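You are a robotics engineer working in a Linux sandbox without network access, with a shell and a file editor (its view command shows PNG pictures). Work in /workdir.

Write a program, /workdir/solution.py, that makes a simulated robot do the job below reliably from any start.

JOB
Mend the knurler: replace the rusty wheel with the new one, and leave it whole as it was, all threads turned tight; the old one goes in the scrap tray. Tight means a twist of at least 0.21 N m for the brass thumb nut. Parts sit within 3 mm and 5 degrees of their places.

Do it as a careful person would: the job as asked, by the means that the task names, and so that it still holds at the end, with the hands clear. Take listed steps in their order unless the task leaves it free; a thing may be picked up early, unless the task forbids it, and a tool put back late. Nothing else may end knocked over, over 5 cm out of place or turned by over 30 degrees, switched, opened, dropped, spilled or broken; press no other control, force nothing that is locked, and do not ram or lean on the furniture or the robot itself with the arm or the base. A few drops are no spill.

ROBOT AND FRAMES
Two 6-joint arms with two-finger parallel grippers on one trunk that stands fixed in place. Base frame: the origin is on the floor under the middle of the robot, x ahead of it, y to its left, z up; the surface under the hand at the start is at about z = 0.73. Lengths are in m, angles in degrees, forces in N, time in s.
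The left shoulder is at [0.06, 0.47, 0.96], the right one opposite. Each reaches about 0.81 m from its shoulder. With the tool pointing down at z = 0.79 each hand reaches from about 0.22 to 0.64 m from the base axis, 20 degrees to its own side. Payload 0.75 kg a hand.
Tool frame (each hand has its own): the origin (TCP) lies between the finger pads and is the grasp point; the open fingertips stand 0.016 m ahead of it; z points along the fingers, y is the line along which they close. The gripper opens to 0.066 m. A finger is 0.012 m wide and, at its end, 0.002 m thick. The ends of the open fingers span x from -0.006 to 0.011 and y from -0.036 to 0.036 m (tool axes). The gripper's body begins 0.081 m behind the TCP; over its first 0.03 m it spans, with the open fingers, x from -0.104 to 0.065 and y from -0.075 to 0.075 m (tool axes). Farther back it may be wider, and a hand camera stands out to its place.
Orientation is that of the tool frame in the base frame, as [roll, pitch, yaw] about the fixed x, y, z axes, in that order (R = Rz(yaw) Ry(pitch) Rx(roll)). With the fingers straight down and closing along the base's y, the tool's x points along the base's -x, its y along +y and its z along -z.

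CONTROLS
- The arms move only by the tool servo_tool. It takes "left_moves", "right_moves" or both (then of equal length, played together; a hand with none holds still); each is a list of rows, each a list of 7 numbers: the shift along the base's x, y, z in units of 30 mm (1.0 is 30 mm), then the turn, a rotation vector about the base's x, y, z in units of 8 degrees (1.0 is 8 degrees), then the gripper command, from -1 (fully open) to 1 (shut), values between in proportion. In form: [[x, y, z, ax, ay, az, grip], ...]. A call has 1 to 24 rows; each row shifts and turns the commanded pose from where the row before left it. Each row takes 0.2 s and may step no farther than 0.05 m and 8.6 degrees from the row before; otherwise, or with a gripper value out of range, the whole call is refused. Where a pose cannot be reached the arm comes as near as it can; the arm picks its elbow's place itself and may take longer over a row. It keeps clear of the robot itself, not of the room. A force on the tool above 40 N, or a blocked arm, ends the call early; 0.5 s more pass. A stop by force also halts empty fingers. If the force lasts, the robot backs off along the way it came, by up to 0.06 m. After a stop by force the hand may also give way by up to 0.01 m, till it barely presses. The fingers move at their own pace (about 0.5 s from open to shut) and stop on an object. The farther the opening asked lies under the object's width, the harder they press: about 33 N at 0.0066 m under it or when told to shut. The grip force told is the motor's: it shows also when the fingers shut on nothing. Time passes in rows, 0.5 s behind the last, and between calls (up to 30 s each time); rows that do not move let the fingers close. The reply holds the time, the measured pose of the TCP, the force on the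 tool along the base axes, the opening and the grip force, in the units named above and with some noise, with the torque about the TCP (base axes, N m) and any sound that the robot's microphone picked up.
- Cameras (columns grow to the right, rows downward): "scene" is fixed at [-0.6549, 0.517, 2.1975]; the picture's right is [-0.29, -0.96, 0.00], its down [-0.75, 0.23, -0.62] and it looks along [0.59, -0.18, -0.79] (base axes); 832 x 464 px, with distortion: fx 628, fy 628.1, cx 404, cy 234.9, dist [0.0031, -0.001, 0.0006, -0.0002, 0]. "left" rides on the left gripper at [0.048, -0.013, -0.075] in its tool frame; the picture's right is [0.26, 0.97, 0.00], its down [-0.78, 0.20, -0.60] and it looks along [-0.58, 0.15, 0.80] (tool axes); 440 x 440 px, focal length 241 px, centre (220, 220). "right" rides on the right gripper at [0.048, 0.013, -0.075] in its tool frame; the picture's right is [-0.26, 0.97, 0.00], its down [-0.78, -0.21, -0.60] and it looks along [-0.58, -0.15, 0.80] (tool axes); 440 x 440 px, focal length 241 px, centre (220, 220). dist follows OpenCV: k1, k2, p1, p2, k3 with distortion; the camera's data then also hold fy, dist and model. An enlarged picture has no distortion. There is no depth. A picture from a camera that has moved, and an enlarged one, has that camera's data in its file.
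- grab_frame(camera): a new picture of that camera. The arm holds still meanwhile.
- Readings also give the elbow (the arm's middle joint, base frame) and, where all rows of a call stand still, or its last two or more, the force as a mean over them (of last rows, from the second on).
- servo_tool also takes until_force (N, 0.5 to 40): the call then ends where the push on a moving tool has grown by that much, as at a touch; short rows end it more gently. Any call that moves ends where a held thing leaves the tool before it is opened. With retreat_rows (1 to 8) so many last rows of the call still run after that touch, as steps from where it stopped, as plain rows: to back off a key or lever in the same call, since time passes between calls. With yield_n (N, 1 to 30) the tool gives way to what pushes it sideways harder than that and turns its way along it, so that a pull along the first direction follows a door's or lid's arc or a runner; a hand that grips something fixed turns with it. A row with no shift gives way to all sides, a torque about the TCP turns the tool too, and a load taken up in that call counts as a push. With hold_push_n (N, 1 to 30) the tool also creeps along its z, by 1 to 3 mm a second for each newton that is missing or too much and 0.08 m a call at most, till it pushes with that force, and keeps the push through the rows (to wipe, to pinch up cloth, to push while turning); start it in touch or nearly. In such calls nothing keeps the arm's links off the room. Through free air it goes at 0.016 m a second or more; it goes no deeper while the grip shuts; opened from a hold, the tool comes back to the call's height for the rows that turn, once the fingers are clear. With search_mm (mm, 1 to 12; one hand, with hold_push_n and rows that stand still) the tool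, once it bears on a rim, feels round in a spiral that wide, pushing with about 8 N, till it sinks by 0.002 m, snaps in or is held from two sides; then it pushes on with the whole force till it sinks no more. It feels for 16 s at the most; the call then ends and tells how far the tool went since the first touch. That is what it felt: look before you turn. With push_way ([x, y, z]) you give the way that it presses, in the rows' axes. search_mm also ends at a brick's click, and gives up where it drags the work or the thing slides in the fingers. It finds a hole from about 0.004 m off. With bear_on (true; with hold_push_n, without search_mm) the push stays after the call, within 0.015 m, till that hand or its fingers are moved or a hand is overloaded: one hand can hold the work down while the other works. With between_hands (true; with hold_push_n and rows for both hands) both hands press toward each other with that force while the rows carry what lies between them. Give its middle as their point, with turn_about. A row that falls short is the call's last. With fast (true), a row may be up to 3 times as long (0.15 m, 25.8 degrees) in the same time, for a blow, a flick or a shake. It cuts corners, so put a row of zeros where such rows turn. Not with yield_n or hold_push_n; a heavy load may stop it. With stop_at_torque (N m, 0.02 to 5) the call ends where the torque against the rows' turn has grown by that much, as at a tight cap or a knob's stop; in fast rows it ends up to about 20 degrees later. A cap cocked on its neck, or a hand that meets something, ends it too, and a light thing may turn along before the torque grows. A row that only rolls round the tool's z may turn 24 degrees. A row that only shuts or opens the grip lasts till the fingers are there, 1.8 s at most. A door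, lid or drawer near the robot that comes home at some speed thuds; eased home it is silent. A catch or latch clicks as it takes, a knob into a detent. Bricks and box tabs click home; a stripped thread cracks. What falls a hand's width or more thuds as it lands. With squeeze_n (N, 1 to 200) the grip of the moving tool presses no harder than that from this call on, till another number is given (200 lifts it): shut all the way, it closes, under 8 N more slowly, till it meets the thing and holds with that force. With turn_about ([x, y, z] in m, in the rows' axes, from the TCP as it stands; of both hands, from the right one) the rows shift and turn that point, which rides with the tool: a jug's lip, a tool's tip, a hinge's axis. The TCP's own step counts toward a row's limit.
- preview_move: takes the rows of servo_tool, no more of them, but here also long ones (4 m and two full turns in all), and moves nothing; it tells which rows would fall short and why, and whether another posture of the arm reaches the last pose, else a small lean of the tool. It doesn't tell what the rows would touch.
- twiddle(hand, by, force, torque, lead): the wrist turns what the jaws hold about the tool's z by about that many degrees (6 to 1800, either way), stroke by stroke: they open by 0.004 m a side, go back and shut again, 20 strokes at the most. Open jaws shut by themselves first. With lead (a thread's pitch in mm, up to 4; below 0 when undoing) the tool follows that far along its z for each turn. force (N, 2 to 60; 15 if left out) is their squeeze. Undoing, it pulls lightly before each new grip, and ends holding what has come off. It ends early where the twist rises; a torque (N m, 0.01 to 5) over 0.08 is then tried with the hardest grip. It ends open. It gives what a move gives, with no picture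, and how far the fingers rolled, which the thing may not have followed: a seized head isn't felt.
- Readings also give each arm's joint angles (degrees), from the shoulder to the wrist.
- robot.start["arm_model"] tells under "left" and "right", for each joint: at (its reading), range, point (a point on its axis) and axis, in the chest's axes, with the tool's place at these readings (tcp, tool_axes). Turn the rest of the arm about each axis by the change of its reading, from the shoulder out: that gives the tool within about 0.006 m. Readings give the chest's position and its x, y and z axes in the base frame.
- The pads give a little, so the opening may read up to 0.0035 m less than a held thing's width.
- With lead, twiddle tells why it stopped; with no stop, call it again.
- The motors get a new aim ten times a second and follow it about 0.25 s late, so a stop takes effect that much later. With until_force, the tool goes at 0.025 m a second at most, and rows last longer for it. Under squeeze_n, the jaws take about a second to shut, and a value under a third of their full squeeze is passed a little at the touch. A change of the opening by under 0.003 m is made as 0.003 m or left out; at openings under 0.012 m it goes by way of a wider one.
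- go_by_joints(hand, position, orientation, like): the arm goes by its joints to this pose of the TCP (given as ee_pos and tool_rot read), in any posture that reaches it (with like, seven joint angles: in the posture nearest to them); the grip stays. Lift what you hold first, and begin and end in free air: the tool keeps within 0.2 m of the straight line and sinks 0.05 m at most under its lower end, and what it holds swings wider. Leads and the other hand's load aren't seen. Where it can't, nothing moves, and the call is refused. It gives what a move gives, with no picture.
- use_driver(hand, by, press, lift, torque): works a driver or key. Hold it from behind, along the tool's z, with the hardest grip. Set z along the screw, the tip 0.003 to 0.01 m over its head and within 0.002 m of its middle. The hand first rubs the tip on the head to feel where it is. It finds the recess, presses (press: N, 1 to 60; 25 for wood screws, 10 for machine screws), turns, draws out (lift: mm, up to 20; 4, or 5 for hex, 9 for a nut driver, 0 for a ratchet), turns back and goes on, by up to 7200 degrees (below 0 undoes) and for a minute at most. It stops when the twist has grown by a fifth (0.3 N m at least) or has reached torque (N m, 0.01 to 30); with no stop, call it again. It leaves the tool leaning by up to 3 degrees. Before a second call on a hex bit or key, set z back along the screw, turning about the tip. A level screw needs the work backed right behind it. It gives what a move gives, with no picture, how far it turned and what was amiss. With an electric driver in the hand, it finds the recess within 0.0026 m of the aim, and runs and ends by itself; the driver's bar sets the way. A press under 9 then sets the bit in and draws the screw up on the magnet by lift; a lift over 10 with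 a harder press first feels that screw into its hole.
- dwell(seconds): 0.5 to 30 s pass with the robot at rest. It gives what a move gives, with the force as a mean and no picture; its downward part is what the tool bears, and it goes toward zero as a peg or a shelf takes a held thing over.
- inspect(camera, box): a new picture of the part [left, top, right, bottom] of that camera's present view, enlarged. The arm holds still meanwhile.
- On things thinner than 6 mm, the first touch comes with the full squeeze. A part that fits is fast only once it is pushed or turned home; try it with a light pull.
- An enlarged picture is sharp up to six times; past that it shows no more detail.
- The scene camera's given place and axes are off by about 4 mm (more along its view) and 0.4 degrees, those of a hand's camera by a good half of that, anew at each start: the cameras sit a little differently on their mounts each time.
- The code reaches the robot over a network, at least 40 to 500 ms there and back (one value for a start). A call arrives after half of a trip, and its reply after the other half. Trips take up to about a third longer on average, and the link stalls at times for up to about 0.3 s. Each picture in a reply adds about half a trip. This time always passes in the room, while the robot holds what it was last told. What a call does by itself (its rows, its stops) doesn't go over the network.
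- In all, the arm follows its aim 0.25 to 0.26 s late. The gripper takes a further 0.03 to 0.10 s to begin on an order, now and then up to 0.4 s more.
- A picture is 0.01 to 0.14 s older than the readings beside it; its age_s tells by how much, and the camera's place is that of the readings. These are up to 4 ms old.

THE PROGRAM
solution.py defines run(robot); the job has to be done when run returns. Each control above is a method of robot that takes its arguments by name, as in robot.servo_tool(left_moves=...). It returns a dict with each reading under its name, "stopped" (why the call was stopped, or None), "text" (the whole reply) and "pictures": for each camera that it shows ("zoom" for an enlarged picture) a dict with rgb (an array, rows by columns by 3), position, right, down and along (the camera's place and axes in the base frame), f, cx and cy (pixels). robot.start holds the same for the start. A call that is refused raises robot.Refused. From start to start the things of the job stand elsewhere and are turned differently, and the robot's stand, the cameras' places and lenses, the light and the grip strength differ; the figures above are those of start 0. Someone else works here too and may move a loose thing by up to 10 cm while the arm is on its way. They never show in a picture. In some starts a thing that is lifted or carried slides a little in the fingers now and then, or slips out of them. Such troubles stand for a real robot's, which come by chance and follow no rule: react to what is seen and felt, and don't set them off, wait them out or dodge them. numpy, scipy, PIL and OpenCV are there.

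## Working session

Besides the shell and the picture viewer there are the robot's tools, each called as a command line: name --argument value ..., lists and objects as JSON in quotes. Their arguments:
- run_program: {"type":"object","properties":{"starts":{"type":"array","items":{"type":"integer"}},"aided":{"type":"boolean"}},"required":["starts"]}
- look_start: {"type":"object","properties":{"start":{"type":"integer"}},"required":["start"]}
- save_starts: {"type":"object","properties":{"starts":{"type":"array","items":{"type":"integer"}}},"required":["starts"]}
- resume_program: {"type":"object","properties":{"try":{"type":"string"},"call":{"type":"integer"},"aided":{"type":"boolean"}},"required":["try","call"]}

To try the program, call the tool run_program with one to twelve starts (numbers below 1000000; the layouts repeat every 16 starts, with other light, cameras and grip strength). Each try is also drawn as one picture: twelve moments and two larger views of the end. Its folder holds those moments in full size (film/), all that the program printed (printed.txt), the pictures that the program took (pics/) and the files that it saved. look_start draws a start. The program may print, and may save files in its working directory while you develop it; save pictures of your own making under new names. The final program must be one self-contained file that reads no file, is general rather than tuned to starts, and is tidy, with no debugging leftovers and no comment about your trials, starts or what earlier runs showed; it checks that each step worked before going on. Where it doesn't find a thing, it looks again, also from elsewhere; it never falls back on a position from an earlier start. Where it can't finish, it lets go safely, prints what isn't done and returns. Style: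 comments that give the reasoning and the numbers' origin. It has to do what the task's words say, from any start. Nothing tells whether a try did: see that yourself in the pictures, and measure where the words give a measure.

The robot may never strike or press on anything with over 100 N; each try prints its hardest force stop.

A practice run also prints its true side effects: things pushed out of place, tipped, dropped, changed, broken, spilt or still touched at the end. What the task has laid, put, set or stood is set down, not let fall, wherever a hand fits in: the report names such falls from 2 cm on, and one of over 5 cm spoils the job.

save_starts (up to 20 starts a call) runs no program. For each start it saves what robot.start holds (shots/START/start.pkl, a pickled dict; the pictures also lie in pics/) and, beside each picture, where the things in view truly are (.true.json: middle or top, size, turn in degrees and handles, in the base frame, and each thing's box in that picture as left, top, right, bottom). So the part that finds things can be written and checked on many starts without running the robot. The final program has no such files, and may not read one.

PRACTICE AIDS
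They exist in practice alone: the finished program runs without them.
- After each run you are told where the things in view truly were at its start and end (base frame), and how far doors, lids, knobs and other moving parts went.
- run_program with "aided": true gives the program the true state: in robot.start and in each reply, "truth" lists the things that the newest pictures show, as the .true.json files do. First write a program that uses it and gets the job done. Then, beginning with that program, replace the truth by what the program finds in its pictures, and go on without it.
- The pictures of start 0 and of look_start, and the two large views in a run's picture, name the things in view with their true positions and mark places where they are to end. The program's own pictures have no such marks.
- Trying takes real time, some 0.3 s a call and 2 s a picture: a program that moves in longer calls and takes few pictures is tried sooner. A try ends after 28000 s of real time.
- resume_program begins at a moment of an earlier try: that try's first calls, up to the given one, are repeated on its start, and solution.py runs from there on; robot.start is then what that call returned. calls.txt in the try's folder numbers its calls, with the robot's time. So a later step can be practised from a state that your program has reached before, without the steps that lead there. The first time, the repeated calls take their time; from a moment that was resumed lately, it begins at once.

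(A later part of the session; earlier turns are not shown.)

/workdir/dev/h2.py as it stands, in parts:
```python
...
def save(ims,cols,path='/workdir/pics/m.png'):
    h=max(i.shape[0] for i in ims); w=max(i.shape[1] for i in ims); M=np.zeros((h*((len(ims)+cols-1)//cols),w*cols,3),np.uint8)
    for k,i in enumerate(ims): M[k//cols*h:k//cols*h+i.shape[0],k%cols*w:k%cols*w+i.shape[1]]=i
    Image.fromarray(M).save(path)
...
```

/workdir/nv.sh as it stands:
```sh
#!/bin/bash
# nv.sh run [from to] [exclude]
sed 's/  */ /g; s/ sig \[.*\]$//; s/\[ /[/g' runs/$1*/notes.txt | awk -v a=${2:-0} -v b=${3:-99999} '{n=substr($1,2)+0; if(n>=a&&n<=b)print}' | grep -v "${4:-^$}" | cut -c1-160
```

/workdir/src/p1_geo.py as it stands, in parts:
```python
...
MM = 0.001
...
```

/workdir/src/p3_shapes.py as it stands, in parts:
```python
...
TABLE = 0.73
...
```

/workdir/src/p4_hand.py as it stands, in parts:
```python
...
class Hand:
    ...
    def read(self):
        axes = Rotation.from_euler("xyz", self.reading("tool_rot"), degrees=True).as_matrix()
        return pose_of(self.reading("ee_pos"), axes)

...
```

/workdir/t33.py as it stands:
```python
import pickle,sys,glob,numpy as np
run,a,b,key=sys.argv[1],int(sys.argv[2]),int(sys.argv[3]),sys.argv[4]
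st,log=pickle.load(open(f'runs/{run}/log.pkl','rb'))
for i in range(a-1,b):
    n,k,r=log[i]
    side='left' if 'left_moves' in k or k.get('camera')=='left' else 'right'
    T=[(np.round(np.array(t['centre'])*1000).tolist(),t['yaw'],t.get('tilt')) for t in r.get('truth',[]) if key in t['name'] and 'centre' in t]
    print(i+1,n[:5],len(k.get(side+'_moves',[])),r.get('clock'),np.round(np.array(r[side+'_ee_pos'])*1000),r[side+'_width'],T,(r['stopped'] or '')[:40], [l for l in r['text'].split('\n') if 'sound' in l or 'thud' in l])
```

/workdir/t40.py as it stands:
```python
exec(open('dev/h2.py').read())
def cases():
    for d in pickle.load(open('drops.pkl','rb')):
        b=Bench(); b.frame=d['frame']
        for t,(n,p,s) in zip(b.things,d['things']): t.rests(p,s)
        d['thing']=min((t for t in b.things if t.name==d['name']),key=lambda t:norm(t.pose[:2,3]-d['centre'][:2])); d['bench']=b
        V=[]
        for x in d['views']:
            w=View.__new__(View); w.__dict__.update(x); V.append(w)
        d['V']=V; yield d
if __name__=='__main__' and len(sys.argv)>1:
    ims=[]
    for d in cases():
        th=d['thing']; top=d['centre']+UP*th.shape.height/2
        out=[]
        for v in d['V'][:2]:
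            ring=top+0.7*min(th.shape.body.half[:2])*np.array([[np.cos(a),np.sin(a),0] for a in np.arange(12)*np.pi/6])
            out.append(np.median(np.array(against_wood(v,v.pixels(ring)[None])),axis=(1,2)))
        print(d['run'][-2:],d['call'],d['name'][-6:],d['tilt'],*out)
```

run_program --starts '[72,45,48,39,73,75]' --aided true

```text
start 72: the program ran to its end; ended at 585 s after 313 calls; force stops 0; side effects: none; picture: runs/029_start72/film.png
truly, at the start (base frame, m): new wheel middle [0.267, 0.181, 0.741], turned -37.0 degrees; yellow bridge middle [0.377, 0.085, 0.786], turned -90.0 degrees; brass thumb nut middle [0.377, 0.143, 0.799], turned -90.0 degrees; brass thumb nut middle [0.377, 0.027, 0.799], turned -90.0 degrees; rusty wheel middle [0.377, 0.085, 0.769], turned -90.0 degrees; scrap tray top [0.32, -0.097, 0.734], turned 71.0 degrees; scrap tray middle [0.32, -0.097, 0.745], turned -109.0 degrees; leaflet middle [0.618, 0.122, 0.863], turned -100.0 degrees; red plug middle [0.445, -0.358, 0.737], turned 180.0 degrees; stirrers middle [0.262, 0.39, 0.738], turned -6.0 degrees; black lids middle [0.387, 0.39, 0.738], turned -90.0 degrees; blue plug middle [0.405, -0.394, 0.737], turned 180.0 degrees
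truly, at the end (base frame, m): new wheel middle [0.377, 0.085, 0.769], turned 7.0 degrees; yellow bridge middle [0.377, 0.085, 0.786], turned -90.0 degrees; brass thumb nut middle [0.377, 0.143, 0.799], turned 34.0 degrees; brass thumb nut middle [0.377, 0.027, 0.799], turned 36.0 degrees; rusty wheel middle [0.319, -0.099, 0.745], turned -91.0 degrees; scrap tray top [0.321, -0.097, 0.734], turned 71.0 degrees; stirrers middle [0.262, 0.39, 0.738], turned -6.0 degrees; sample box right side middle [0.358, 0.48, 0.731], turned to 0.0 degrees (shut 90.0, open 0.0); blue plug middle [0.405, -0.394, 0.737], turned 180.0 degrees; red plug middle [0.445, -0.358, 0.737], turned 180.0 degrees; sample box front wall middle [0.258, 0.6, 0.731], turned to -0.0 degrees (shut 90.0, open 0.0); sample box right back ear middle [0.458, 0.48, 0.731], turned to 0.0 degrees (shut 90.0, open 0.0); sample box wall top middle [0.231, 0.6, 0.731], turned to -0.0 degrees (shut 90.0, open 0.0); black plug middle [0.485, -0.394, 0.737], turned 180.0 degrees; sample box inner wall middle [0.205, 0.6, 0.731], turned to 0.0 degrees (shut 90.0, open 0.0); sample box middle [0.358, 0.6, 0.731], turned -90.0 degrees
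truly, parts that move: sample box right front ear turns from 90 (shut) to 0 (open) degrees: -0 at the start, -0 to -0 on the way, -0 at the end; sample box right side turns from 90 (shut) to 0 (open) degrees: 0 at the start, 0 to 0 on the way, 0 at the end; sample box front wall turns from 90 (shut) to 0 (open) degrees: -0 at the start, -0 to -0 on the way, -0 at the end; sample box wall top turns from 90 (shut) to 0 (open) degrees: -0 at the start, -0 to -0 on the way, -0 at the end; sample box right back ear turns from 90 (shut) to 0 (open) degrees: 0 at the start, 0 to 0 on the way, 0 at the end; sample box inner wall turns from 90 (shut) to 0 (open) degrees: 0 at the start, 0 to 0 on the way, 0 at the end; sample box right lid wing turns from 90 (shut) to 0 (open) degrees: 0 at the start, 0 to 0 on the way, 0 at the end; sample box back wall turns from 90 (shut) to 0 (open) degrees: -0 at the start, -0 to -0 on the way, -0 at the end

start 45: the program ran to its end; ended at 586 s after 335 calls; force stops 0; side effects: none; picture: runs/029_start45/film.png
truly, at the start (base frame, m): new wheel middle [0.452, 0.098, 0.741], turned -112.0 degrees; yellow bridge middle [0.427, -0.065, 0.786], turned -90.0 degrees; brass thumb nut middle [0.427, -0.007, 0.799], turned -90.0 degrees; brass thumb nut middle [0.427, -0.123, 0.799], turned -90.0 degrees; rusty wheel middle [0.427, -0.065, 0.769], turned -90.0 degrees; scrap tray top [0.434, -0.211, 0.734], turned -88.0 degrees; scrap tray middle [0.434, -0.211, 0.745], turned 92.0 degrees; stirrers middle [0.312, 0.24, 0.738], turned -6.0 degrees; black lids middle [0.437, 0.24, 0.738], turned -90.0 degrees; sample box right front ear middle [0.306, 0.33, 0.731], turned to -0.0 degrees (shut 90.0, open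 0.0); sample box right side middle [0.408, 0.33, 0.731], turned to 0.0 degrees (shut 90.0, open 0.0); leaflet middle [0.683, -0.046, 0.863], turned -86.0 degrees; sample box right back ear middle [0.508, 0.33, 0.731], turned to 0.0 degrees (shut 90.0, open 0.0); red plug middle [0.495, -0.508, 0.737], turned 180.0 degrees
truly, at the end (base frame, m): bronze bush middle [0.427, -0.065, 0.751], turned -90.0 degrees; new wheel middle [0.427, -0.064, 0.769], turned -143.0 degrees; yellow bridge middle [0.427, -0.065, 0.786], turned -91.0 degrees; brass thumb nut middle [0.427, -0.007, 0.799], turned 123.0 degrees; brass thumb nut middle [0.427, -0.123, 0.799], turned 117.0 degrees; rusty wheel middle [0.442, -0.207, 0.745], turned -45.0 degrees; scrap tray top [0.434, -0.211, 0.734], turned -88.0 degrees; sample box wall top middle [0.281, 0.45, 0.731], turned to -0.0 degrees (shut 90.0, open 0.0); sample box inner wall middle [0.255, 0.45, 0.731], turned to 0.0 degrees (shut 90.0, open 0.0); sample box front wall middle [0.308, 0.45, 0.731], turned to -0.0 degrees (shut 90.0, open 0.0); sample box right front ear middle [0.306, 0.33, 0.731], turned to -0.0 degrees (shut 90.0, open 0.0); sample box middle [0.408, 0.45, 0.731], turned -90.0 degrees; sample box right side middle [0.408, 0.33, 0.731], turned to 0.0 degrees (shut 90.0, open 0.0); stirrers middle [0.312, 0.24, 0.738], turned -6.0 degrees; sample box left front ear middle [0.306, 0.57, 0.731], turned to -0.0 degrees (shut 90.0, open 0.0); sample box left side middle [0.408, 0.57, 0.731], turned to 0.0 degrees (shut 90.0, open 0.0)
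truly, parts that move: sample box right front ear turns from 90 (shut) to 0 (open) degrees: -0 at the start, -0 to -0 on the way, -0 at the end; sample box right side turns from 90 (shut) to 0 (open) degrees: 0 at the start, 0 to 0 on the way, 0 at the end; sample box right back ear turns from 90 (shut) to 0 (open) degrees: 0 at the start, 0 to 0 on the way, 0 at the end; sample box wall top turns from 90 (shut) to 0 (open) degrees: -0 at the start, -0 to -0 on the way, -0 at the end; sample box inner wall turns from 90 (shut) to 0 (open) degrees: 0 at the start, 0 to 0 on the way, 0 at the end; sample box front wall turns from 90 (shut) to 0 (open) degrees: -0 at the start, -0 to -0 on the way, -0 at the end; sample box left side turns from 90 (shut) to 0 (open) degrees: 0 at the start, 0 to 0 on the way, 0 at the end; sample box left front ear turns from 90 (shut) to 0 (open) degrees: -0 at the start, -0 to -0 on the way, -0 at the end

start 48: the program ran to its end; ended at 604 s after 304 calls; force stops 0; side effects: none; picture: runs/029_start48/film.png
truly, at the start (base frame, m): new wheel middle [0.239, 0.137, 0.741], turned -37.0 degrees; yellow bridge middle [0.277, 0.256, 0.786], turned -45.0 degrees; brass thumb nut middle [0.236, 0.297, 0.799], turned -45.0 degrees; brass thumb nut middle [0.318, 0.215, 0.799], turned -45.0 degrees; rusty wheel middle [0.277, 0.256, 0.769], turned -45.0 degrees; scrap tray top [0.386, 0.087, 0.734], turned 129.0 degrees; scrap tray middle [0.386, 0.087, 0.745], turned -51.0 degrees; leaflet middle [0.439, 0.491, 0.863], turned -55.0 degrees; red plug middle [0.639, -0.009, 0.737], turned -135.0 degrees; blue plug middle [0.636, -0.063, 0.737], turned -135.0 degrees; black plug middle [0.692, -0.006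, 0.737], turned -135.0 degrees; yellow plug middle [0.695, 0.048, 0.737], turned -135.0 degrees
truly, at the end (base frame, m): new wheel middle [0.277, 0.256, 0.769], turned -84.0 degrees; yellow bridge middle [0.277, 0.256, 0.786], turned -45.0 degrees; brass thumb nut middle [0.236, 0.297, 0.799], turned 116.0 degrees; brass thumb nut middle [0.318, 0.215, 0.799], turned 119.0 degrees; rusty wheel middle [0.392, 0.085, 0.745], turned -60.0 degrees; scrap tray top [0.387, 0.087, 0.734], turned 129.0 degrees; leaflet middle [0.439, 0.491, 0.863], turned -55.0 degrees; sample box right lid wing middle [0.118, 0.669, 0.731], turned to 0.0 degrees (shut 90.0, open 0.0); scrap tray middle [0.387, 0.087, 0.745], turned -51.0 degrees
truly, parts that move: sample box right lid wing turns from 90 (shut) to 0 (open) degrees: 0 at the start, 0 to 0 on the way, 0 at the end; sample box back wall turns from 90 (shut) to 0 (open) degrees: -0 at the start, -0 to -0 on the way, -0 at the end; sample box lid turns from 90 (shut) to 0 (open) degrees: 0 at the start, 0 to 0 on the way, 0 at the end; sample box lid flap turns from 90 (shut) to 0 (open) degrees: 0 at the start, 0 to 0 on the way, 0 at the end
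Trying again: a thumb nut did not catch its thread

start 39: the program ran to its end; ended at 108 s after 76 calls; force stops 0; side effects: none; picture: runs/029_start39/film.png
truly, at the start (base frame, m): new wheel middle [0.324, -0.062, 0.741], turned 52.0 degrees; yellow bridge middle [0.477, -0.115, 0.786], turned -90.0 degrees; brass thumb nut middle [0.477, -0.057, 0.799], turned -90.0 degrees; brass thumb nut middle [0.477, -0.173, 0.799], turned -90.0 degrees; rusty wheel middle [0.477, -0.115, 0.769], turned -90.0 degrees; scrap tray top [0.482, -0.285, 0.734], turned 91.0 degrees; stirrers middle [0.362, 0.19, 0.738], turned -6.0 degrees; scrap tray middle [0.482, -0.285, 0.745], turned -89.0 degrees; black lids middle [0.487, 0.19, 0.738], turned -90.0 degrees; sample box right front ear middle [0.356, 0.28, 0.731], turned to -0.0 degrees (shut 90.0, open 0.0); sample box right side middle [0.458, 0.28, 0.731], turned to 0.0 degrees (shut 90.0, open 0.0)
truly, at the end (base frame, m): new wheel middle [0.324, -0.062, 0.741], turned 52.0 degrees; yellow bridge middle [0.477, -0.115, 0.786], turned -90.0 degrees; brass thumb nut middle [0.593, 0.014, 0.738], turned -145.0 degrees; brass thumb nut middle [0.477, -0.173, 0.799], turned -90.0 degrees; rusty wheel middle [0.477, -0.115, 0.769], turned -90.0 degrees; scrap tray top [0.482, -0.285, 0.734], turned 91.0 degrees; sample box inner wall middle [0.305, 0.4, 0.731], turned to 0.0 degrees (shut 90.0, open 0.0); sample box wall top middle [0.331, 0.4, 0.731], turned to -0.0 degrees (shut 90.0, open 0.0); sample box front wall middle [0.358, 0.4, 0.731], turned to -0.0 degrees (shut 90.0, open 0.0); sample box left front ear middle [0.356, 0.52, 0.731], turned to -0.0 degrees (shut 90.0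, open 0.0); sample box right front ear middle [0.356, 0.28, 0.731], turned to -0.0 degrees (shut 90.0, open 0.0); sample box middle [0.458, 0.4, 0.731], turned -90.0 degrees; white lids middle [0.367, 0.61, 0.738], turned -90.0 degrees; sample box left side middle [0.458, 0.52, 0.731], turned to 0.0 degrees (shut 90.0, open 0.0); sample box right side middle [0.458, 0.28, 0.731], turned to 0.0 degrees (shut 90.0, open 0.0); stirrers middle [0.362, 0.19, 0.738], turned -6.0 degrees
truly, parts that move: sample box right front ear turns from 90 (shut) to 0 (open) degrees: -0 at the start, -0 to -0 on the way, -0 at the end; sample box right side turns from 90 (shut) to 0 (open) degrees: 0 at the start, 0 to 0 on the way, 0 at the end; sample box inner wall turns from 90 (shut) to 0 (open) degrees: 0 at the start, 0 to 0 on the way, 0 at the end; sample box wall top turns from 90 (shut) to 0 (open) degrees: -0 at the start, -0 to -0 on the way, -0 at the end; sample box front wall turns from 90 (shut) to 0 (open) degrees: -0 at the start, -0 to -0 on the way, -0 at the end; sample box left front ear turns from 90 (shut) to 0 (open) degrees: -0 at the start, -0 to -0 on the way, -0 at the end; sample box left side turns from 90 (shut) to 0 (open) degrees: 0 at the start, 0 to 0 on the way, 0 at the end; sample box right back ear turns from 90 (shut) to 0 (open) degrees: 0 at the start, 0 to 0 on the way, 0 at the end
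Trying again: the fingers missed a thumb nut
Stopped, because there is no way to move a thumb nut. Not done: take off the first thumb nut, take off the second thumb nut, lift off the bridge, lay the rusty wheel in the tray, put in the new wheel, put back the bridge, screw on the first thumb nut, screw on the second thumb nut.

start 73: the program ran to its end; ended at 592 s after 316 calls; force stops 0; side effects: none; picture: runs/029_start73/film.png
truly, at the start (base frame, m): new wheel middle [0.312, 0.103, 0.741], turned -13.0 degrees; yellow bridge middle [0.377, -0.015, 0.786], turned -90.0 degrees; brass thumb nut middle [0.377, 0.043, 0.799], turned -90.0 degrees; brass thumb nut middle [0.377, -0.073, 0.799], turned -90.0 degrees; rusty wheel middle [0.377, -0.015, 0.769], turned -90.0 degrees; scrap tray top [0.401, -0.185, 0.734], turned 65.0 degrees; scrap tray middle [0.401, -0.185, 0.745], turned -115.0 degrees; black lids middle [0.387, 0.29, 0.738], turned -90.0 degrees; stirrers middle [0.262, 0.29, 0.738], turned -6.0 degrees; leaflet middle [0.624, 0.013, 0.863], turned -90.0 degrees; sample box right side middle [0.358, 0.38, 0.731], turned to 0.0 degrees (shut 90.0, open 0.0); sample box right front ear middle [0.256, 0.38, 0.731], turned to -0.0 degrees (shut 90.0, open 0.0); sample box right back ear middle [0.458, 0.38, 0.731], turned to 0.0 degrees (shut 90.0, open 0.0); red plug middle [0.445, -0.458, 0.737], turned 180.0 degrees; blue plug middle [0.405, -0.494, 0.737], turned 180.0 degrees; sample box right lid wing middle [0.556, 0.39, 0.731], turned to 0.0 degrees (shut 90.0, open 0.0)
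truly, at the end (base frame, m): new wheel middle [0.377, -0.015, 0.769], turned -14.0 degrees; yellow bridge middle [0.377, -0.014, 0.786], turned -90.0 degrees; brass thumb nut middle [0.377, 0.043, 0.799], turned 42.0 degrees; brass thumb nut middle [0.377, -0.073, 0.799], turned 94.0 degrees; rusty wheel middle [0.401, -0.187, 0.745], turned -90.0 degrees; scrap tray top [0.401, -0.185, 0.734], turned 65.0 degrees; sample box right front ear middle [0.256, 0.38, 0.731], turned to -0.0 degrees (shut 90.0, open 0.0); sample box right side middle [0.358, 0.38, 0.731], turned to 0.0 degrees (shut 90.0, open 0.0); sample box front wall middle [0.258, 0.5, 0.731], turned to -0.0 degrees (shut 90.0, open 0.0); stirrers middle [0.262, 0.29, 0.738], turned -6.0 degrees; sample box wall top middle [0.231, 0.5, 0.731], turned to -0.0 degrees (shut 90.0, open 0.0); sample box inner wall middle [0.205, 0.5, 0.731], turned to 0.0 degrees (shut 90.0, open 0.0); sample box middle [0.358, 0.5, 0.731], turned -90.0 degrees; black lids middle [0.387, 0.29, 0.738], turned -90.0 degrees; blue plug middle [0.405, -0.494, 0.737], turned 180.0 degrees; red plug middle [0.445, -0.458, 0.737], turned 180.0 degrees
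truly, parts that move: sample box right side turns from 90 (shut) to 0 (open) degrees: 0 at the start, 0 to 0 on the way, 0 at the end; sample box right front ear turns from 90 (shut) to 0 (open) degrees: -0 at the start, -0 to -0 on the way, -0 at the end; sample box right back ear turns from 90 (shut) to 0 (open) degrees: 0 at the start, 0 to 0 on the way, 0 at the end; sample box right lid wing turns from 90 (shut) to 0 (open) degrees: 0 at the start, 0 to 0 on the way, 0 at the end; sample box front wall turns from 90 (shut) to 0 (open) degrees: -0 at the start, -0 to -0 on the way, -0 at the end; sample box wall top turns from 90 (shut) to 0 (open) degrees: -0 at the start, -0 to -0 on the way, -0 at the end; sample box inner wall turns from 90 (shut) to 0 (open) degrees: 0 at the start, 0 to 0 on the way, 0 at the end; sample box back wall turns from 90 (shut) to 0 (open) degrees: -0 at the start, -0 to -0 on the way, -0 at the end

start 75: the program ran to its end; ended at 662 s after 298 calls; force stops 0; side effects: none; picture: runs/029_start75/film.png
truly, at the start (base frame, m): new wheel middle [0.339, 0.124, 0.741], turned -129.0 degrees; yellow bridge middle [0.377, -0.015, 0.786], turned -90.0 degrees; brass thumb nut middle [0.377, 0.043, 0.799], turned -90.0 degrees; brass thumb nut middle [0.377, -0.073, 0.799], turned -90.0 degrees; rusty wheel middle [0.377, -0.015, 0.769], turned -90.0 degrees; scrap tray top [0.463, -0.171, 0.734], turned 70.0 degrees; scrap tray middle [0.463, -0.171, 0.745], turned -110.0 degrees; stirrers middle [0.262, 0.29, 0.738], turned -6.0 degrees; black lids middle [0.387, 0.29, 0.738], turned -90.0 degrees; sample box right side middle [0.358, 0.38, 0.731], turned to 0.0 degrees (shut 90.0, open 0.0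); sample box right front ear middle [0.256, 0.38, 0.731], turned to -0.0 degrees (shut 90.0, open 0.0); leaflet middle [0.684, -0.051, 0.863], turned -93.0 degrees
truly, at the end (base frame, m): new wheel middle [0.377, -0.015, 0.769], turned -143.0 degrees; yellow bridge middle [0.377, -0.015, 0.786], turned -90.0 degrees; brass thumb nut middle [0.377, 0.043, 0.799], turned 35.0 degrees; brass thumb nut middle [0.377, -0.073, 0.799], turned 113.0 degrees; rusty wheel middle [0.459, -0.171, 0.745], turned -75.0 degrees; scrap tray top [0.463, -0.171, 0.734], turned 70.0 degrees; sample box right front ear middle [0.256, 0.38, 0.731], turned to -0.0 degrees (shut 90.0, open 0.0); stirrers middle [0.262, 0.29, 0.738], turned -6.0 degrees; sample box right side middle [0.358, 0.38, 0.731], turned to 0.0 degrees (shut 90.0, open 0.0); sample box front wall middle [0.258, 0.5, 0.731], turned to -0.0 degrees (shut 90.0, open 0.0); sample box wall top middle [0.231, 0.5, 0.731], turned to -0.0 degrees (shut 90.0, open 0.0); sample box inner wall middle [0.205, 0.5, 0.731], turned to 0.0 degrees (shut 90.0, open 0.0); sample box middle [0.358, 0.5, 0.731], turned -90.0 degrees; black lids middle [0.387, 0.29, 0.738], turned -90.0 degrees; blue plug middle [0.405, -0.494, 0.737], turned 180.0 degrees; red plug middle [0.445, -0.458, 0.737], turned 180.0 degrees
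truly, parts that move: sample box right side turns from 90 (shut) to 0 (open) degrees: 0 at the start, 0 to 0 on the way, 0 at the end; sample box right front ear turns from 90 (shut) to 0 (open) degrees: -0 at the start, -0 to -0 on the way, -0 at the end; sample box front wall turns from 90 (shut) to 0 (open) degrees: -0 at the start, -0 to -0 on the way, -0 at the end; sample box wall top turns from 90 (shut) to 0 (open) degrees: -0 at the start, -0 to -0 on the way, -0 at the end; sample box inner wall turns from 90 (shut) to 0 (open) degrees: 0 at the start, 0 to 0 on the way, 0 at the end; sample box back wall turns from 90 (shut) to 0 (open) degrees: -0 at the start, -0 to -0 on the way, -0 at the end; sample box right back ear turns from 90 (shut) to 0 (open) degrees: 0 at the start, 0 to 0 on the way, 0 at the end; sample box right lid wing turns from 90 (shut) to 0 (open) degrees: 0 at the start, 0 to 0 on the way, 0 at the end
```

```bash
cd /workdir && ./nv.sh 029_start39 0 100 'regrip\|regain'; python3 t33.py 029_start39 36 60 thumb; echo; grep -n -B14 -A8 SETBACK runs/029_start48/notes.txt | cut -c1-170
```

```text
[4] balance left 1222 [1.03 1. 0.97]
[6] calibrate left 0.9597 [3.03 1.97 -1.02 0. 0.05 -0.01]
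[10] balance right 945 [0.91 0.94 0.93]
[12] calibrate right 0.9557 [-3.48 -3.84 2.64 -0.1 0.04 0.16]
[13] fix right True True 0.5702 297 err [9.33 1.92 1.18 -2.25 1.83 -1.39]
[13] anchor [468.3 -105.46] -88.61 [array([0. , 0. , 1.18, -2.27, 1.81, -0. ])]
[15] fix right True True 0.6361 441 err [-1.89 -0.35 2.07 -1.98 1.83 -0.59]
[16] check the new wheel 0.9305 93 [-4.13 -0.42 1.2 -0.05 0.27 0. ]
[17] check the scrap tray 0.4386 108 [15.77 5.19 1.9 -0.1 -0.24 -1.79]
[19] fix right True True 0.6179 408 err [-1.11 4.82 -0.82 -2.38 1.69 0.14]
[19] anchor [469.34 -107.75] -89.08 [array([-0.96, 2.96, -0.82, -2.37, 1.7 , -0.33]), array([-0.96, 2.96, -0.82, -2.37, 1.7 , -0.33]), array([-0.96, 2.96, -0.82
[19] found the new wheel [313.32 -57.42 731.2 ] -0.4696
[19] found the scrap tray [479.52 -265.18 731.9 ] 3.735
[21] fix right False True 0.8185 437 err [-6.32 1.29 0.82 -2.46 1.27 -0.24]
[28] stroke 0.0289 160.7
[35] stroke 0.0281 161
[41] stroke 0.0291 161.2
[44] stroke 0.0281 160
[49] stroke 0.0287 160.1
[53] stroke 0.0289 160.1
[56] SETBACK the fingers missed a thumb nut
[60] fix right True True 0.6286 359 err [-0.61 -1.13 -1.46 -2. 1.59 -0.45]
[61] check a thumb nut 0.04 6 [-8.62 4.37 -2.75 -0.01 0.04 -0.19]
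[62] check a thumb nut 0.1735 6 [-1.55 1.58 -0.21 -0. -0. 0. ]
[63] check a thumb nut 0.09072 7 [17.03 2.21 3.36 -0.02 0.07 0. ]
[64] check a thumb nut 0.002161 4 [0.34 2.09 -0.11 -0. 0.01 -0. ]
[65] check a thumb nut 0.04372 5 [-2.26 4.91 0.1 -0.01 -0.01 0. ]
[66] check a thumb nut 0.01876 8 [-1.25 -1.07 -0.14 -0. -0. 0. ]
[67] check a thumb nut 0.002435 4 [0.46 -0.55 0.17 -0. 0. -0. ]
[68] check a thumb nut 0.1146 7 [-2.38 1.46 0.57 -0.01 -0. -0. ]
[69] check a thumb nut 0.04842 7 [-4.04 -7.32 -1.48 0.06 0.11 -0. ]
[70] check a thumb nut 0.01074 8 [16.07 1.73 4.25 -0.01 -0.09 0. ]
[72] fix right True True 0.5916 415 err [-2.25 -0.75 0.19 -1.67 1.77 -0.77]
[73] check a thumb nut 0.06981 8 [-11.07 4.63 -2.85 -0.02 0.03 -0.5 ]
[74] check a thumb nut 0.8173 67 [-1.56 1.47 -2.66 0.01 0.39 0.1 ]
[74] GAVE UP there is no way to move a thumb nut
[76] real 185 s cpu 7 clock [108.1]
36 servo 17 50.1 [476. -52. 818.] 0.0431 [([477.0, -57.0, 801.0], -172.0, 0), ([477.0, -173.0, 799.0], -90.0, 0)]  []
37 servo 2 51.1 [474. -52. 809.] 0.0431 [([477.0, -57.0, 801.0], -172.0, 0), ([477.0, -173.0, 799.0], -90.0, 0)]  []
38 servo 4 52.5 [475. -51. 817.] 0.0431 [([477.0, -57.0, 801.0], -172.0, 0), ([477.0, -173.0, 799.0], -90.0, 0)]  []
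39 servo 2 53.4 [474. -52. 813.] 0.0431 [([477.0, -57.0, 801.0], -172.0, 0), ([477.0, -173.0, 799.0], -90.0, 0)]  []
40 servo 2 55.1 [475. -53. 813.] 0.0291 [([477.0, -57.0, 801.0], -174.0, 0), ([477.0, -173.0, 799.0], -90.0, 0)]  []
41 servo 16 58.8 [475. -53. 814.] 0.0291 [([477.0, -57.0, 802.0], 146.0, 0), ([477.0, -173.0, 799.0], -90.0, 0)]  []
42 servo 17 63.2 [476. -51. 813.] 0.0429 [([477.0, -57.0, 802.0], 147.0, 0), ([477.0, -173.0, 799.0], -90.0, 0)]  []
43 servo 2 64.9 [476. -52. 813.] 0.0285 [([477.0, -57.0, 802.0], 146.0, 0), ([477.0, -173.0, 799.0], -90.0, 0)]  []
44 servo 16 68.7 [477. -52. 815.] 0.0281 [([477.0, -57.0, 803.0], 102.0, 0), ([477.0, -173.0, 799.0], -90.0, 0)]  []
45 servo 17 72.8 [476. -51. 812.] 0.0431 [([477.0, -57.0, 803.0], 102.0, 0), ([477.0, -173.0, 799.0], -90.0, 0)]  []
46 servo 2 73.8 [473. -50. 818.] 0.0431 [([477.0, -57.0, 803.0], 102.0, 0), ([477.0, -173.0, 799.0], -90.0, 0)]  []
47 servo 1 74.6 [474. -51. 818.] 0.0431 [([477.0, -57.0, 803.0], 102.0, 0), ([477.0, -173.0, 799.0], -90.0, 0)]  []
48 servo 2 75.8 [475. -52. 819.] 0.0289 [([477.0, -57.0, 803.0], 102.0, 0), ([477.0, -173.0, 799.0], -90.0, 0)]  []
49 servo 16 79.5 [476. -52. 820.] 0.0287 [([477.0, -57.0, 804.0], 62.0, 0), ([477.0, -173.0, 799.0], -90.0, 0)]  []
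50 servo 17 83.7 [476. -51. 820.] 0.0428 [([477.0, -57.0, 804.0], 62.0, 0), ([477.0, -173.0, 799.0], -90.0, 0)]  []
51 servo 1 84.5 [475. -52. 816.] 0.0428 [([477.0, -57.0, 804.0], 62.0, 0), ([477.0, -173.0, 799.0], -90.0, 0)]  []
52 servo 2 86.1 [475. -54. 816.] 0.0289 [([477.0, -57.0, 804.0], 61.0, 0), ([477.0, -173.0, 799.0], -90.0, 0)]  []
53 servo 16 89.9 [476. -51. 819.] 0.0289 [([479.0, -55.0, 808.0], 20.0, 1), ([477.0, -173.0, 799.0], -90.0, 0)]  []
54 servo 10 92.8 [475. -51. 821.] 0.0429 [([483.0, -52.0, 802.0], 20.0, 33), ([477.0, -173.0, 799.0], -90.0, 0)]  []
55 servo 1 93.5 [475. -51. 818.] 0.0429 [([483.0, -52.0, 802.0], 20.0, 33), ([477.0, -173.0, 799.0], -90.0, 0)]  []
56 servo 2 94.7 [476. -51. 817.] 0.0 [([593.0, 14.0, 738.0], -145.0, 0), ([477.0, -173.0, 799.0], -90.0, 0)]  []
57 servo 2 95.9 [475. -52. 817.] 0.0428 [([593.0, 14.0, 738.0], -145.0, 0), ([477.0, -173.0, 799.0], -90.0, 0)]  []
58 servo 2 96.9 [476. -51. 850.] 0.0428 [([593.0, 14.0, 738.0], -145.0, 0), ([477.0, -173.0, 799.0], -90.0, 0)]  []
59 servo 6 98.7 [ 391.  -54. 1032.] 0.0428 [([593.0, 14.0, 738.0], -145.0, 0), ([477.0, -173.0, 799.0], -90.0, 0)]  []

104-[165] leg a thumb nut left 1.513 lean 0 True take -30 put [-58.   0.  61.] -45
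105-[168] check a thumb nut 0.525 44 [-0.9   0.32  2.89 -0.05 -0.03  0.  ] sig [0.35 0.21 0.59 0.65 0.65 6.  ]
106-[171] grip a thumb nut left 0.0282 [ 0.21 -0.06 -1.67 -0.1  -0.11  0.16] 33.1
107-[172] lifted 0.0282 [-0.07 -1.36  1.48 -0.32 -0.2  -0.55] [0.5, 0.5, -3.9]
108-[174] fix left False True 0.779 337 err [ 2.53 -0.32 -0.42 -3.95 -0.12  2.09] sig [0.17 0.19 0.26 0.11 0.13 0.06]
109-[175] held a thumb nut 0.8221 57 [-0.66  0.06  2.1   0.1   1.7  -0.  ] sig [0.56 0.13 0.76 0.46 1.19 0.5 ] at [-0.45  0.06 22.44]
110-[178] fix left False True 0.6712 269 err [ 4.61  0.54 -0.77 -3.91 -0.51  2.  ] sig [0.16 0.16 0.21 0.14 0.14 0.07]
111-[178] close [ 2.23  0.88 -0.34  0.05 -0.39 -0.08]
112-[179] fix left False True 0.6848 275 err [ 4.6   0.61 -0.73 -3.9  -0.55  1.99] sig [0.16 0.16 0.22 0.14 0.14 0.07]
113-[179] close [ 0.01  0.07  0.04  0.01 -0.04 -0.  ]
114-[181] lined True [ 0.    0.37  1.55 -0.01  0.45  0.17]
115-[182] peck [ 2.42 -2.81 -0.13 -0.71 -0.12  0.21] [-1.0, 0.8, 13.9]
116-[183] started [   0.81   -4.2     7.04    2.87   -4.2  -159.3 ] [-2.1, -0.5, 3.9]
117-[184] pull 6.017 0.9474 [-1.4, -0.1, -4.6] 0.0282
118:[184] SETBACK a thumb nut did not catch its thread
119-[185] leg a thumb nut left 0.01897 lean 1.594 True take None put [110.08  94.89   0.  ] -30
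120-[188] held a thumb nut 0.3404 25 [ 0.45 -0.15 -1.18 -0.06 -1.68  0.  ] sig [0.63 0.15 0.88 0.48 1.81 0.5 ] at [-0.   -0.09 21.25]
121-[190] press 4 {} None [-1.4, 0.3, 6.1] 0.0282
122-[190] down a thumb nut [ 0.37 -1.41  1.82 -0.18 -0.07  0.33]
123-[193] regain [-0.35 -2.07 -0.3   0.07 -0.36 -0.21] [-0.02 -0.94 -0.51  0.05 -0.07 -0.24] [ 4.4  -2.8   9.   -0.82 -1.27 -0.12]
124-[193] leg a thumb nut left 1.499 lean 0 True take -30 put [-58.   0.  61.] -45
125-[195] check a thumb nut 0.4947 39 [-1.55  1.23  2.76 -0.09 -0.03 -0.  ] sig [0.36 0.21 0.59 0.65 0.64 6.  ]
126-[199] grip a thumb nut left 0.0282 [-0.77 -0.32 -1.09  0.43 -0.23  0.11] 32.8Traceback (most recent call last):
  File "/workdir/t33.py", line 8, in <module>
    print(i+1,n[:5],len(k.get(side+'_moves',[])),r.get('clock'),np.round(np.array(r[side+'_ee_pos'])*1000),r[side+'_width'],T,(r['stopped'] or '')[:40], [l for l in r['text'].split('\n') if 'sound' in l or 'thud' in l])
                                                                                  ~^^^^^^^^^^^^^^^^
KeyError: 'right_ee_pos'
```

```bash
cd /workdir && grep -h "DEAD\|SETBACK" runs/026*/notes.txt | cut -c1-120; grep -h DROP runs/026*/notes.txt | awk '{print $3,$5,$9,$11,$13,$14,$15,$16}' | tr -d '[]' | awk '$3>4 || $4>2' | column -t | head -60; grep -h DROP runs/026*/notes.txt | wc -l
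```

```text
[167] DEAD unseen a thumb nut
[180] DEAD unseen a thumb nut
[186] DEAD missed the new wheel
[188] DEAD noleg the bridge
[91] SETBACK the left hand was stopped: stopped in row 1 (left hand): the held thing left the tool; the commanded pose i
[145] SETBACK the right hand was stopped: stopped in row 6 (right hand): the held thing left the tool; the commanded pos
[170] DEAD missed a thumb nut
[230] DEAD missed the new wheel
[248] DEAD noleg the bridge
[230] DEAD noleg the bridge
[238] DEAD missed a thumb nut
[248] SETBACK the right hand was stopped: stopped in row 1 (right hand): the force on the tool passed its limit at 40 N 
[135] DEAD missed the new wheel
[213] DEAD missed a thumb nut
[227] DEAD unseen the bridge
[239] DEAD unseen a thumb nut
[378] DEAD missed a thumb nut
55bash: column: command not found
```

```bash
cd /workdir && for r in runs/026*; do echo $r; grep -h "DROP\|DEAD" $r/notes.txt | sed 's/  */ /g' | cut -c1-90; done
```

```text
runs/026_start65
[119] DROP nut was 0 w 29 tilt 0 foot 0 at [141. 64. 8.] yaw 10
[129] DROP wheel was 0 w 47 tilt 0 foot 0 at [-48. -77. 11.] yaw -64
[138] DROP nut was 0 w 28 tilt 0 foot 0 at [-146. -30. 8.] yaw 33
[147] DROP bridge was 0 w 32 tilt 16 foot 14 at [-83. 17. 23.] yaw -44
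[167] DEAD unseen a thumb nut
[180] DEAD unseen a thumb nut
[186] DEAD missed the new wheel
[188] DEAD noleg the bridge
runs/026_start66
[158] DROP wheel was 0 w 48 tilt 20 foot -2 at [-169. -85. 18.] yaw 156
[170] DEAD missed a thumb nut
[181] DROP bridge was 0 w 32 tilt 0 foot 0 at [ 10. -84. 5.] yaw -67
[190] DROP wheel was 20 w 42 tilt 0 foot 0 at [-112. -72. 11.] yaw 149
[199] DROP bridge was 0 w 32 tilt 0 foot 0 at [ 8. -86. 5.] yaw -69
[209] DROP wheel was 0 w 46 tilt 163 foot -3 at [ -80. -108. 17.] yaw 158
[225] DROP bridge was 0 w 32 tilt 0 foot 0 at [ 14. -94. 5.] yaw -57
[230] DEAD missed the new wheel
[242] DROP bridge was 0 w 32 tilt 90 foot 0 at [ -3. -62. 16.] yaw -99
[248] DEAD noleg the bridge
runs/026_start67
[119] DROP nut was 0 w 29 tilt 180 foot 0 at [ 51. -183. 8.] yaw 124
[136] DROP wheel was 0 w 48 tilt 0 foot 0 at [-135. -22. 11.] yaw -176
[146] DROP nut was 0 w 29 tilt 0 foot 0 at [113. -96. 8.] yaw 31
[155] DROP bridge was 0 w 32 tilt 0 foot 0 at [-83. -91. 5.] yaw -91
[165] DROP nut was 180 w 17 tilt 180 foot 0 at [ 14. -104. 8.] yaw 71
[181] DROP nut was 0 w 29 tilt 0 foot 0 at [ 98. -73. 8.] yaw 28
[190] DROP nut was 180 w 28 tilt 144 foot -2 at [-30. -68. 15.] yaw 9
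[207] DROP wheel was 0 w 47 tilt 180 foot 10 at [-67. -96. 21.] yaw 18
[224] DROP nut was 0 w 29 tilt 180 foot 0 at [ -2. -59. 8.] yaw -20
[230] DEAD noleg the bridge
[238] DEAD missed a thumb nut
[260] DROP wheel was 180 w 46 tilt 0 foot 10 at [-37. -84. 21.] yaw 174
[274] DROP wheel was 0 w 46 tilt 180 foot 10 at [-25. -88. 21.] yaw -29
[288] DROP wheel was 180 w 48 tilt 0 foot 10 at [-31. -92. 21.] yaw -173
runs/026_start68
[119] DROP nut was 0 w 28 tilt 180 foot 0 at [114. 71. 8.] yaw -8
[135] DEAD missed the new wheel
[147] DROP nut was 0 w 28 tilt 0 foot 0 at [-112. -69. 8.] yaw 13
[157] DROP bridge was 0 w 32 tilt 0 foot 0 at [ 31. -109. 5.] yaw -91
[166] DROP nut was 180 w 29 tilt 180 foot 0 at [107. 80. 8.] yaw -8
[183] DROP nut was 0 w 28 tilt 180 foot 0 at [-127. -34. 8.] yaw -144
[200] DROP nut was 180 w 28 tilt 180 foot 0 at [108. 93. 8.] yaw -7
[213] DEAD missed a thumb nut
[227] DEAD unseen the bridge
[239] DEAD unseen a thumb nut
runs/026_start69
[112] DROP nut was 0 w 29 tilt 0 foot 0 at [-153. -4. 8.] yaw 69
[121] DROP wheel was 0 w 46 tilt 0 foot 0 at [ 47. -98. 11.] yaw -109
[130] DROP nut was 0 w 29 tilt 0 foot 0 at [-126. 92. 8.] yaw 68
[139] DROP bridge was 0 w 32 tilt 0 foot 0 at [ -5. 120. 5.] yaw -44
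[149] DROP nut was 0 w 29 tilt 0 foot 0 at [-127. -6. 8.] yaw 55
[159] DROP nut was 0 w 29 tilt 180 foot 0 at [-23. 167. 8.] yaw -142
[175] DROP nut was 0 w 28 tilt 0 foot 0 at [-129. -7. 8.] yaw 56
[187] DROP wheel was 0 w 46 tilt 0 foot 0 at [ 30. -78. 11.] yaw -105
[196] DROP nut was 180 w 29 tilt 180 foot 0 at [-23. 163. 8.] yaw -147
[215] DROP bridge was 0 w 32 tilt 0 foot 0 at [ -1. 115. 5.] yaw -45
[224] DROP nut was 0 w 28 tilt 0 foot 0 at [-127. -6. 8.] yaw 55
[234] DROP nut was 180 w 28 tilt 180 foot 14 at [41. 30. 22.] yaw -76
[251] DROP nut was 0 w 28 tilt 180 foot 0 at [-146. 28. 8.] yaw -94
[268] DROP wheel was 0 w 48 tilt 180 foot 0 at [ 25. -120. 11.] yaw 1
[285] DROP nut was 180 w 28 tilt 180 foot 14 at [40. 33. 22.] yaw -70
[301] DROP bridge was 0 w 32 tilt 0 foot 0 at [ 1. 112. 5.] yaw -45
[310] DROP nut was 180 w 28 tilt 180 foot 0 at [-140. 10. 8.] yaw -94
[329] DROP nut was 180 w 28 tilt 180 foot 0 at [49. 55. 8.] yaw 46
[345] DROP nut was 180 w 28 tilt 180 foot 0 at [-140. -3. 8.] yaw -86
[362] DROP wheel was 180 w 48 tilt 180 foot 0 at [ 54. -177. 11.] yaw -5
[378] DEAD missed a thumb nut
[389] DROP bridge was 0 w 32 tilt 0 foot 0 at [ 2. 101. 5.] yaw -43
[398] DROP nut was 180 w 28 tilt 180 foot 0 at [-138. -4. 8.] yaw -87
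[414] DROP nut was 180 w 28 tilt 180 foot 0 at [-135. 5. 8.] yaw -88
[430] DROP wheel was 180 w 47 tilt 180 foot 0 at [ 43. -139. 11.] yaw -3
[448] DROP bridge was 0 w 32 tilt 0 foot 0 at [ -6. 104. 5.] yaw -43
[458] DROP nut was 180 w 28 tilt 180 foot 0 at [-136. -3. 8.] yaw -88
runs/026_start72
```

```bash
cd /workdir && cat dev/h2.py && cat > t41.py <<'EOF'
exec(open('t40.py').read().split("if __name__")[0])
ims=[]
for i,d in enumerate(cases()):
    v=d['V'][-1]; im=np.clip(v.rgb,0,255).astype(np.uint8); im=cv2.resize(im,(230,230),interpolation=cv2.INTER_AREA)
    cv2.putText(im,f"{i} {d['name'][-6:]} {d['tilt']} z{(d['centre'][2]-TABLE)/MM:.0f}",(3,14),0,.45,(255,255,0),1); ims.append(im)
save(ims,6)
EOF
python3 t41.py
```

```text
import pickle,sys,json,glob,re,time,numpy as np,cv2
from PIL import Image
exec(''.join(open(f).read() for f in sorted(glob.glob('/workdir/src/p*.py'))))
np.set_printoptions(precision=2,suppress=True,linewidth=220)
def mmdeg(v): return np.r_[v[:3]/MM,v[3:]/DEG]
QUIET=[False]; CALL=[0]
def note(*a):
    if not QUIET[0]: print('[%d]'%CALL[0],*[('%.4g'%x if isinstance(x,float) else x) for x in a])
class End(Exception): pass
def load(run): return pickle.load(open(glob.glob(f'/workdir/runs/{run}*/log.pkl')[0],'rb'))
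def rgb_of(p): return cv2.imdecode(p['png'],1)
class Replay:
    replay=True
    class Refused(Exception): pass
    def __init__(s,run,upto=None):
        s.start,s.log=load(run); s.i=0; s.upto=upto or len(s.log)
    def __getattr__(s,n):
        def f(**k):
            if s.i>=s.upto: raise End('end')
            m,kk,r=s.log[s.i]; s.i+=1; CALL[0]=s.i
            if m!=n: raise End(f'call {s.i}: asked {n}, logged {m}')
            if 'refused' in r: raise s.Refused(r['refused'])
            return {**r,'pictures':{a:{**p,'rgb':rgb_of(p)} for a,p in r.get('pictures',{}).items()}}
        return f
def replay(run,upto=None,quiet=True):
    """returns job, {call: view}; each view has .items (shapes with poses) as known right after it was taken"""
    V={}; old=Hand.look; job=Job(Replay(run,upto)); QUIET[0]=quiet
    def look(self,*a,**k):
        v=old(self,*a,**k); v.tool=self.pose; v.bench=copy.copy(job.bench); v.things=[(t.name,t.shape,t.pose,t.seated,t.hand is not None) for t in job.bench.things if t.place is not None]; v.camera=self.camera; V[CALL[0]]=v; return v
    Hand.look=look
    try: job.mend()
    except (End,Trouble,Setback) as e: print('replay ended:',repr(e),CALL[0])
    finally: Hand.look=old; QUIET[0]=False
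    return job,V
def overlay(view,items,sc=2,blockers=()):
    im=cv2.resize(view.rgb.clip(0,255).astype(np.uint8),None,fx=sc,fy=sc,interpolation=cv2.INTER_CUBIC)
    for shape,pose in items:
        for e,p,px,n in visible_edges(view,shape,pose,blockers):
            for q in px: cv2.circle(im,tuple(int(v) for v in q*sc),1,(255,0,255),-1)
    return im
def save(ims,cols,path='/workdir/pics/m.png'):
    h=max(i.shape[0] for i in ims); w=max(i.shape[1] for i in ims); M=np.zeros((h*((len(ims)+cols-1)//cols),w*cols,3),np.uint8)
    for k,i in enumerate(ims): M[k//cols*h:k//cols*h+i.shape[0],k%cols*w:k%cols*w+i.shape[1]]=i
    Image.fromarray(M).save(path)
def flat(view,pose,r,n=500):
    a=np.linspace(-r,r,n); X,Y=np.meshgrid(a,-a); return view.colours(view.pixels(carry(pose,np.stack([X,Y,0*X],-1)))).clip(0,255).astype(np.uint8)
def radial(view,pose,rs,a0=0,a1=360):
    A,Rr=np.meshgrid(np.radians(np.linspace(a0,a1,180)),rs); return tone(view.colours(view.pixels(carry(pose,np.stack([Rr*np.cos(A),Rr*np.sin(A),0*A],-1)))))
def load_views(f):
    out={}
    for k,d in pickle.load(open(f,'rb')).items():
        w=View.__new__(View); w.__dict__.update(d); out[k]=w
    return out
def ground(bench):
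    im=np.zeros((*bench.ground.shape,3),np.uint8); im[bench.ground==1]=(150,110,70); im[bench.ground==-1]=(200,200,255)
    for shape,pose in bench.all_but():
        for so in shape.solids:
            i,j=cells_of(carry(pose,rim_of(so))); cv2.polylines(im,[cv2.convexHull(np.column_stack([j,i]).astype(np.int32))],True,(0,255,0))
    return im[::-1,::-1].copy()
def scatter(panels,cols=3,W=480,H=360):
    ims=[]
    for title,x,y,*c in panels:
        x,y=np.array(x,float),np.array(y,float); im=np.full((H,W,3),255,np.uint8)
        fx=lambda v:int(45+(v-x.min())/(np.ptp(x)+1e-9)*(W-55)); fy=lambda v:int(H-25-(v-y.min())/(np.ptp(y)+1e-9)*(H-50))
        for v in np.linspace(x.min(),x.max(),6): cv2.line(im,(fx(v),20),(fx(v),H-20),(225,)*3); cv2.putText(im,'%.3g'%v,(fx(v)-18,H-6),0,0.4,(0,0,0))
        for v in np.linspace(y.min(),y.max(),6): cv2.line(im,(40,fy(v)),(W,fy(v)),(225,)*3); cv2.putText(im,'%.3g'%v,(0,fy(v)+4),0,0.4,(0,0,0))
        for k,(a,b) in enumerate(zip(x,y)): cv2.circle(im,(fx(a),fy(b)),2,[(0,0,220),(220,0,0),(0,160,0),(200,120,0)][int(c[0][k])%4] if c else (0,0,220),-1)
        cv2.putText(im,title,(60,14),0,0.5,(0,0,0)); ims.append(im)
    save(ims,cols)
class FakeHand:
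    def __init__(s,v): s.camera=v['camera']; s.side=v['side']; s.error=np.zeros(6)
    def learn(s,view): s.error=gap(view.pose@inverse(s.camera),view.read)
def case(d):
    v=View.__new__(View); v.__dict__.update(d['view']); v.rgb=v.rgb.astype(np.float32); v.hand=FakeHand(d['view']); b=Bench(); b.frame=d['frame']
    for t,(n,p,se,held) in zip(b.things,d['things']):
        if p is not None: t.rests(p,se)
    for t in b.nuts:
        if t.seated: t.seat=carry(inverse(b.frame),t.pose[:3,3])
    return v,b
def cases(*runs): return [d for r in runs for d in pickle.load(open(f'/workdir/dev/cases_{r}.pkl','rb'))]
```

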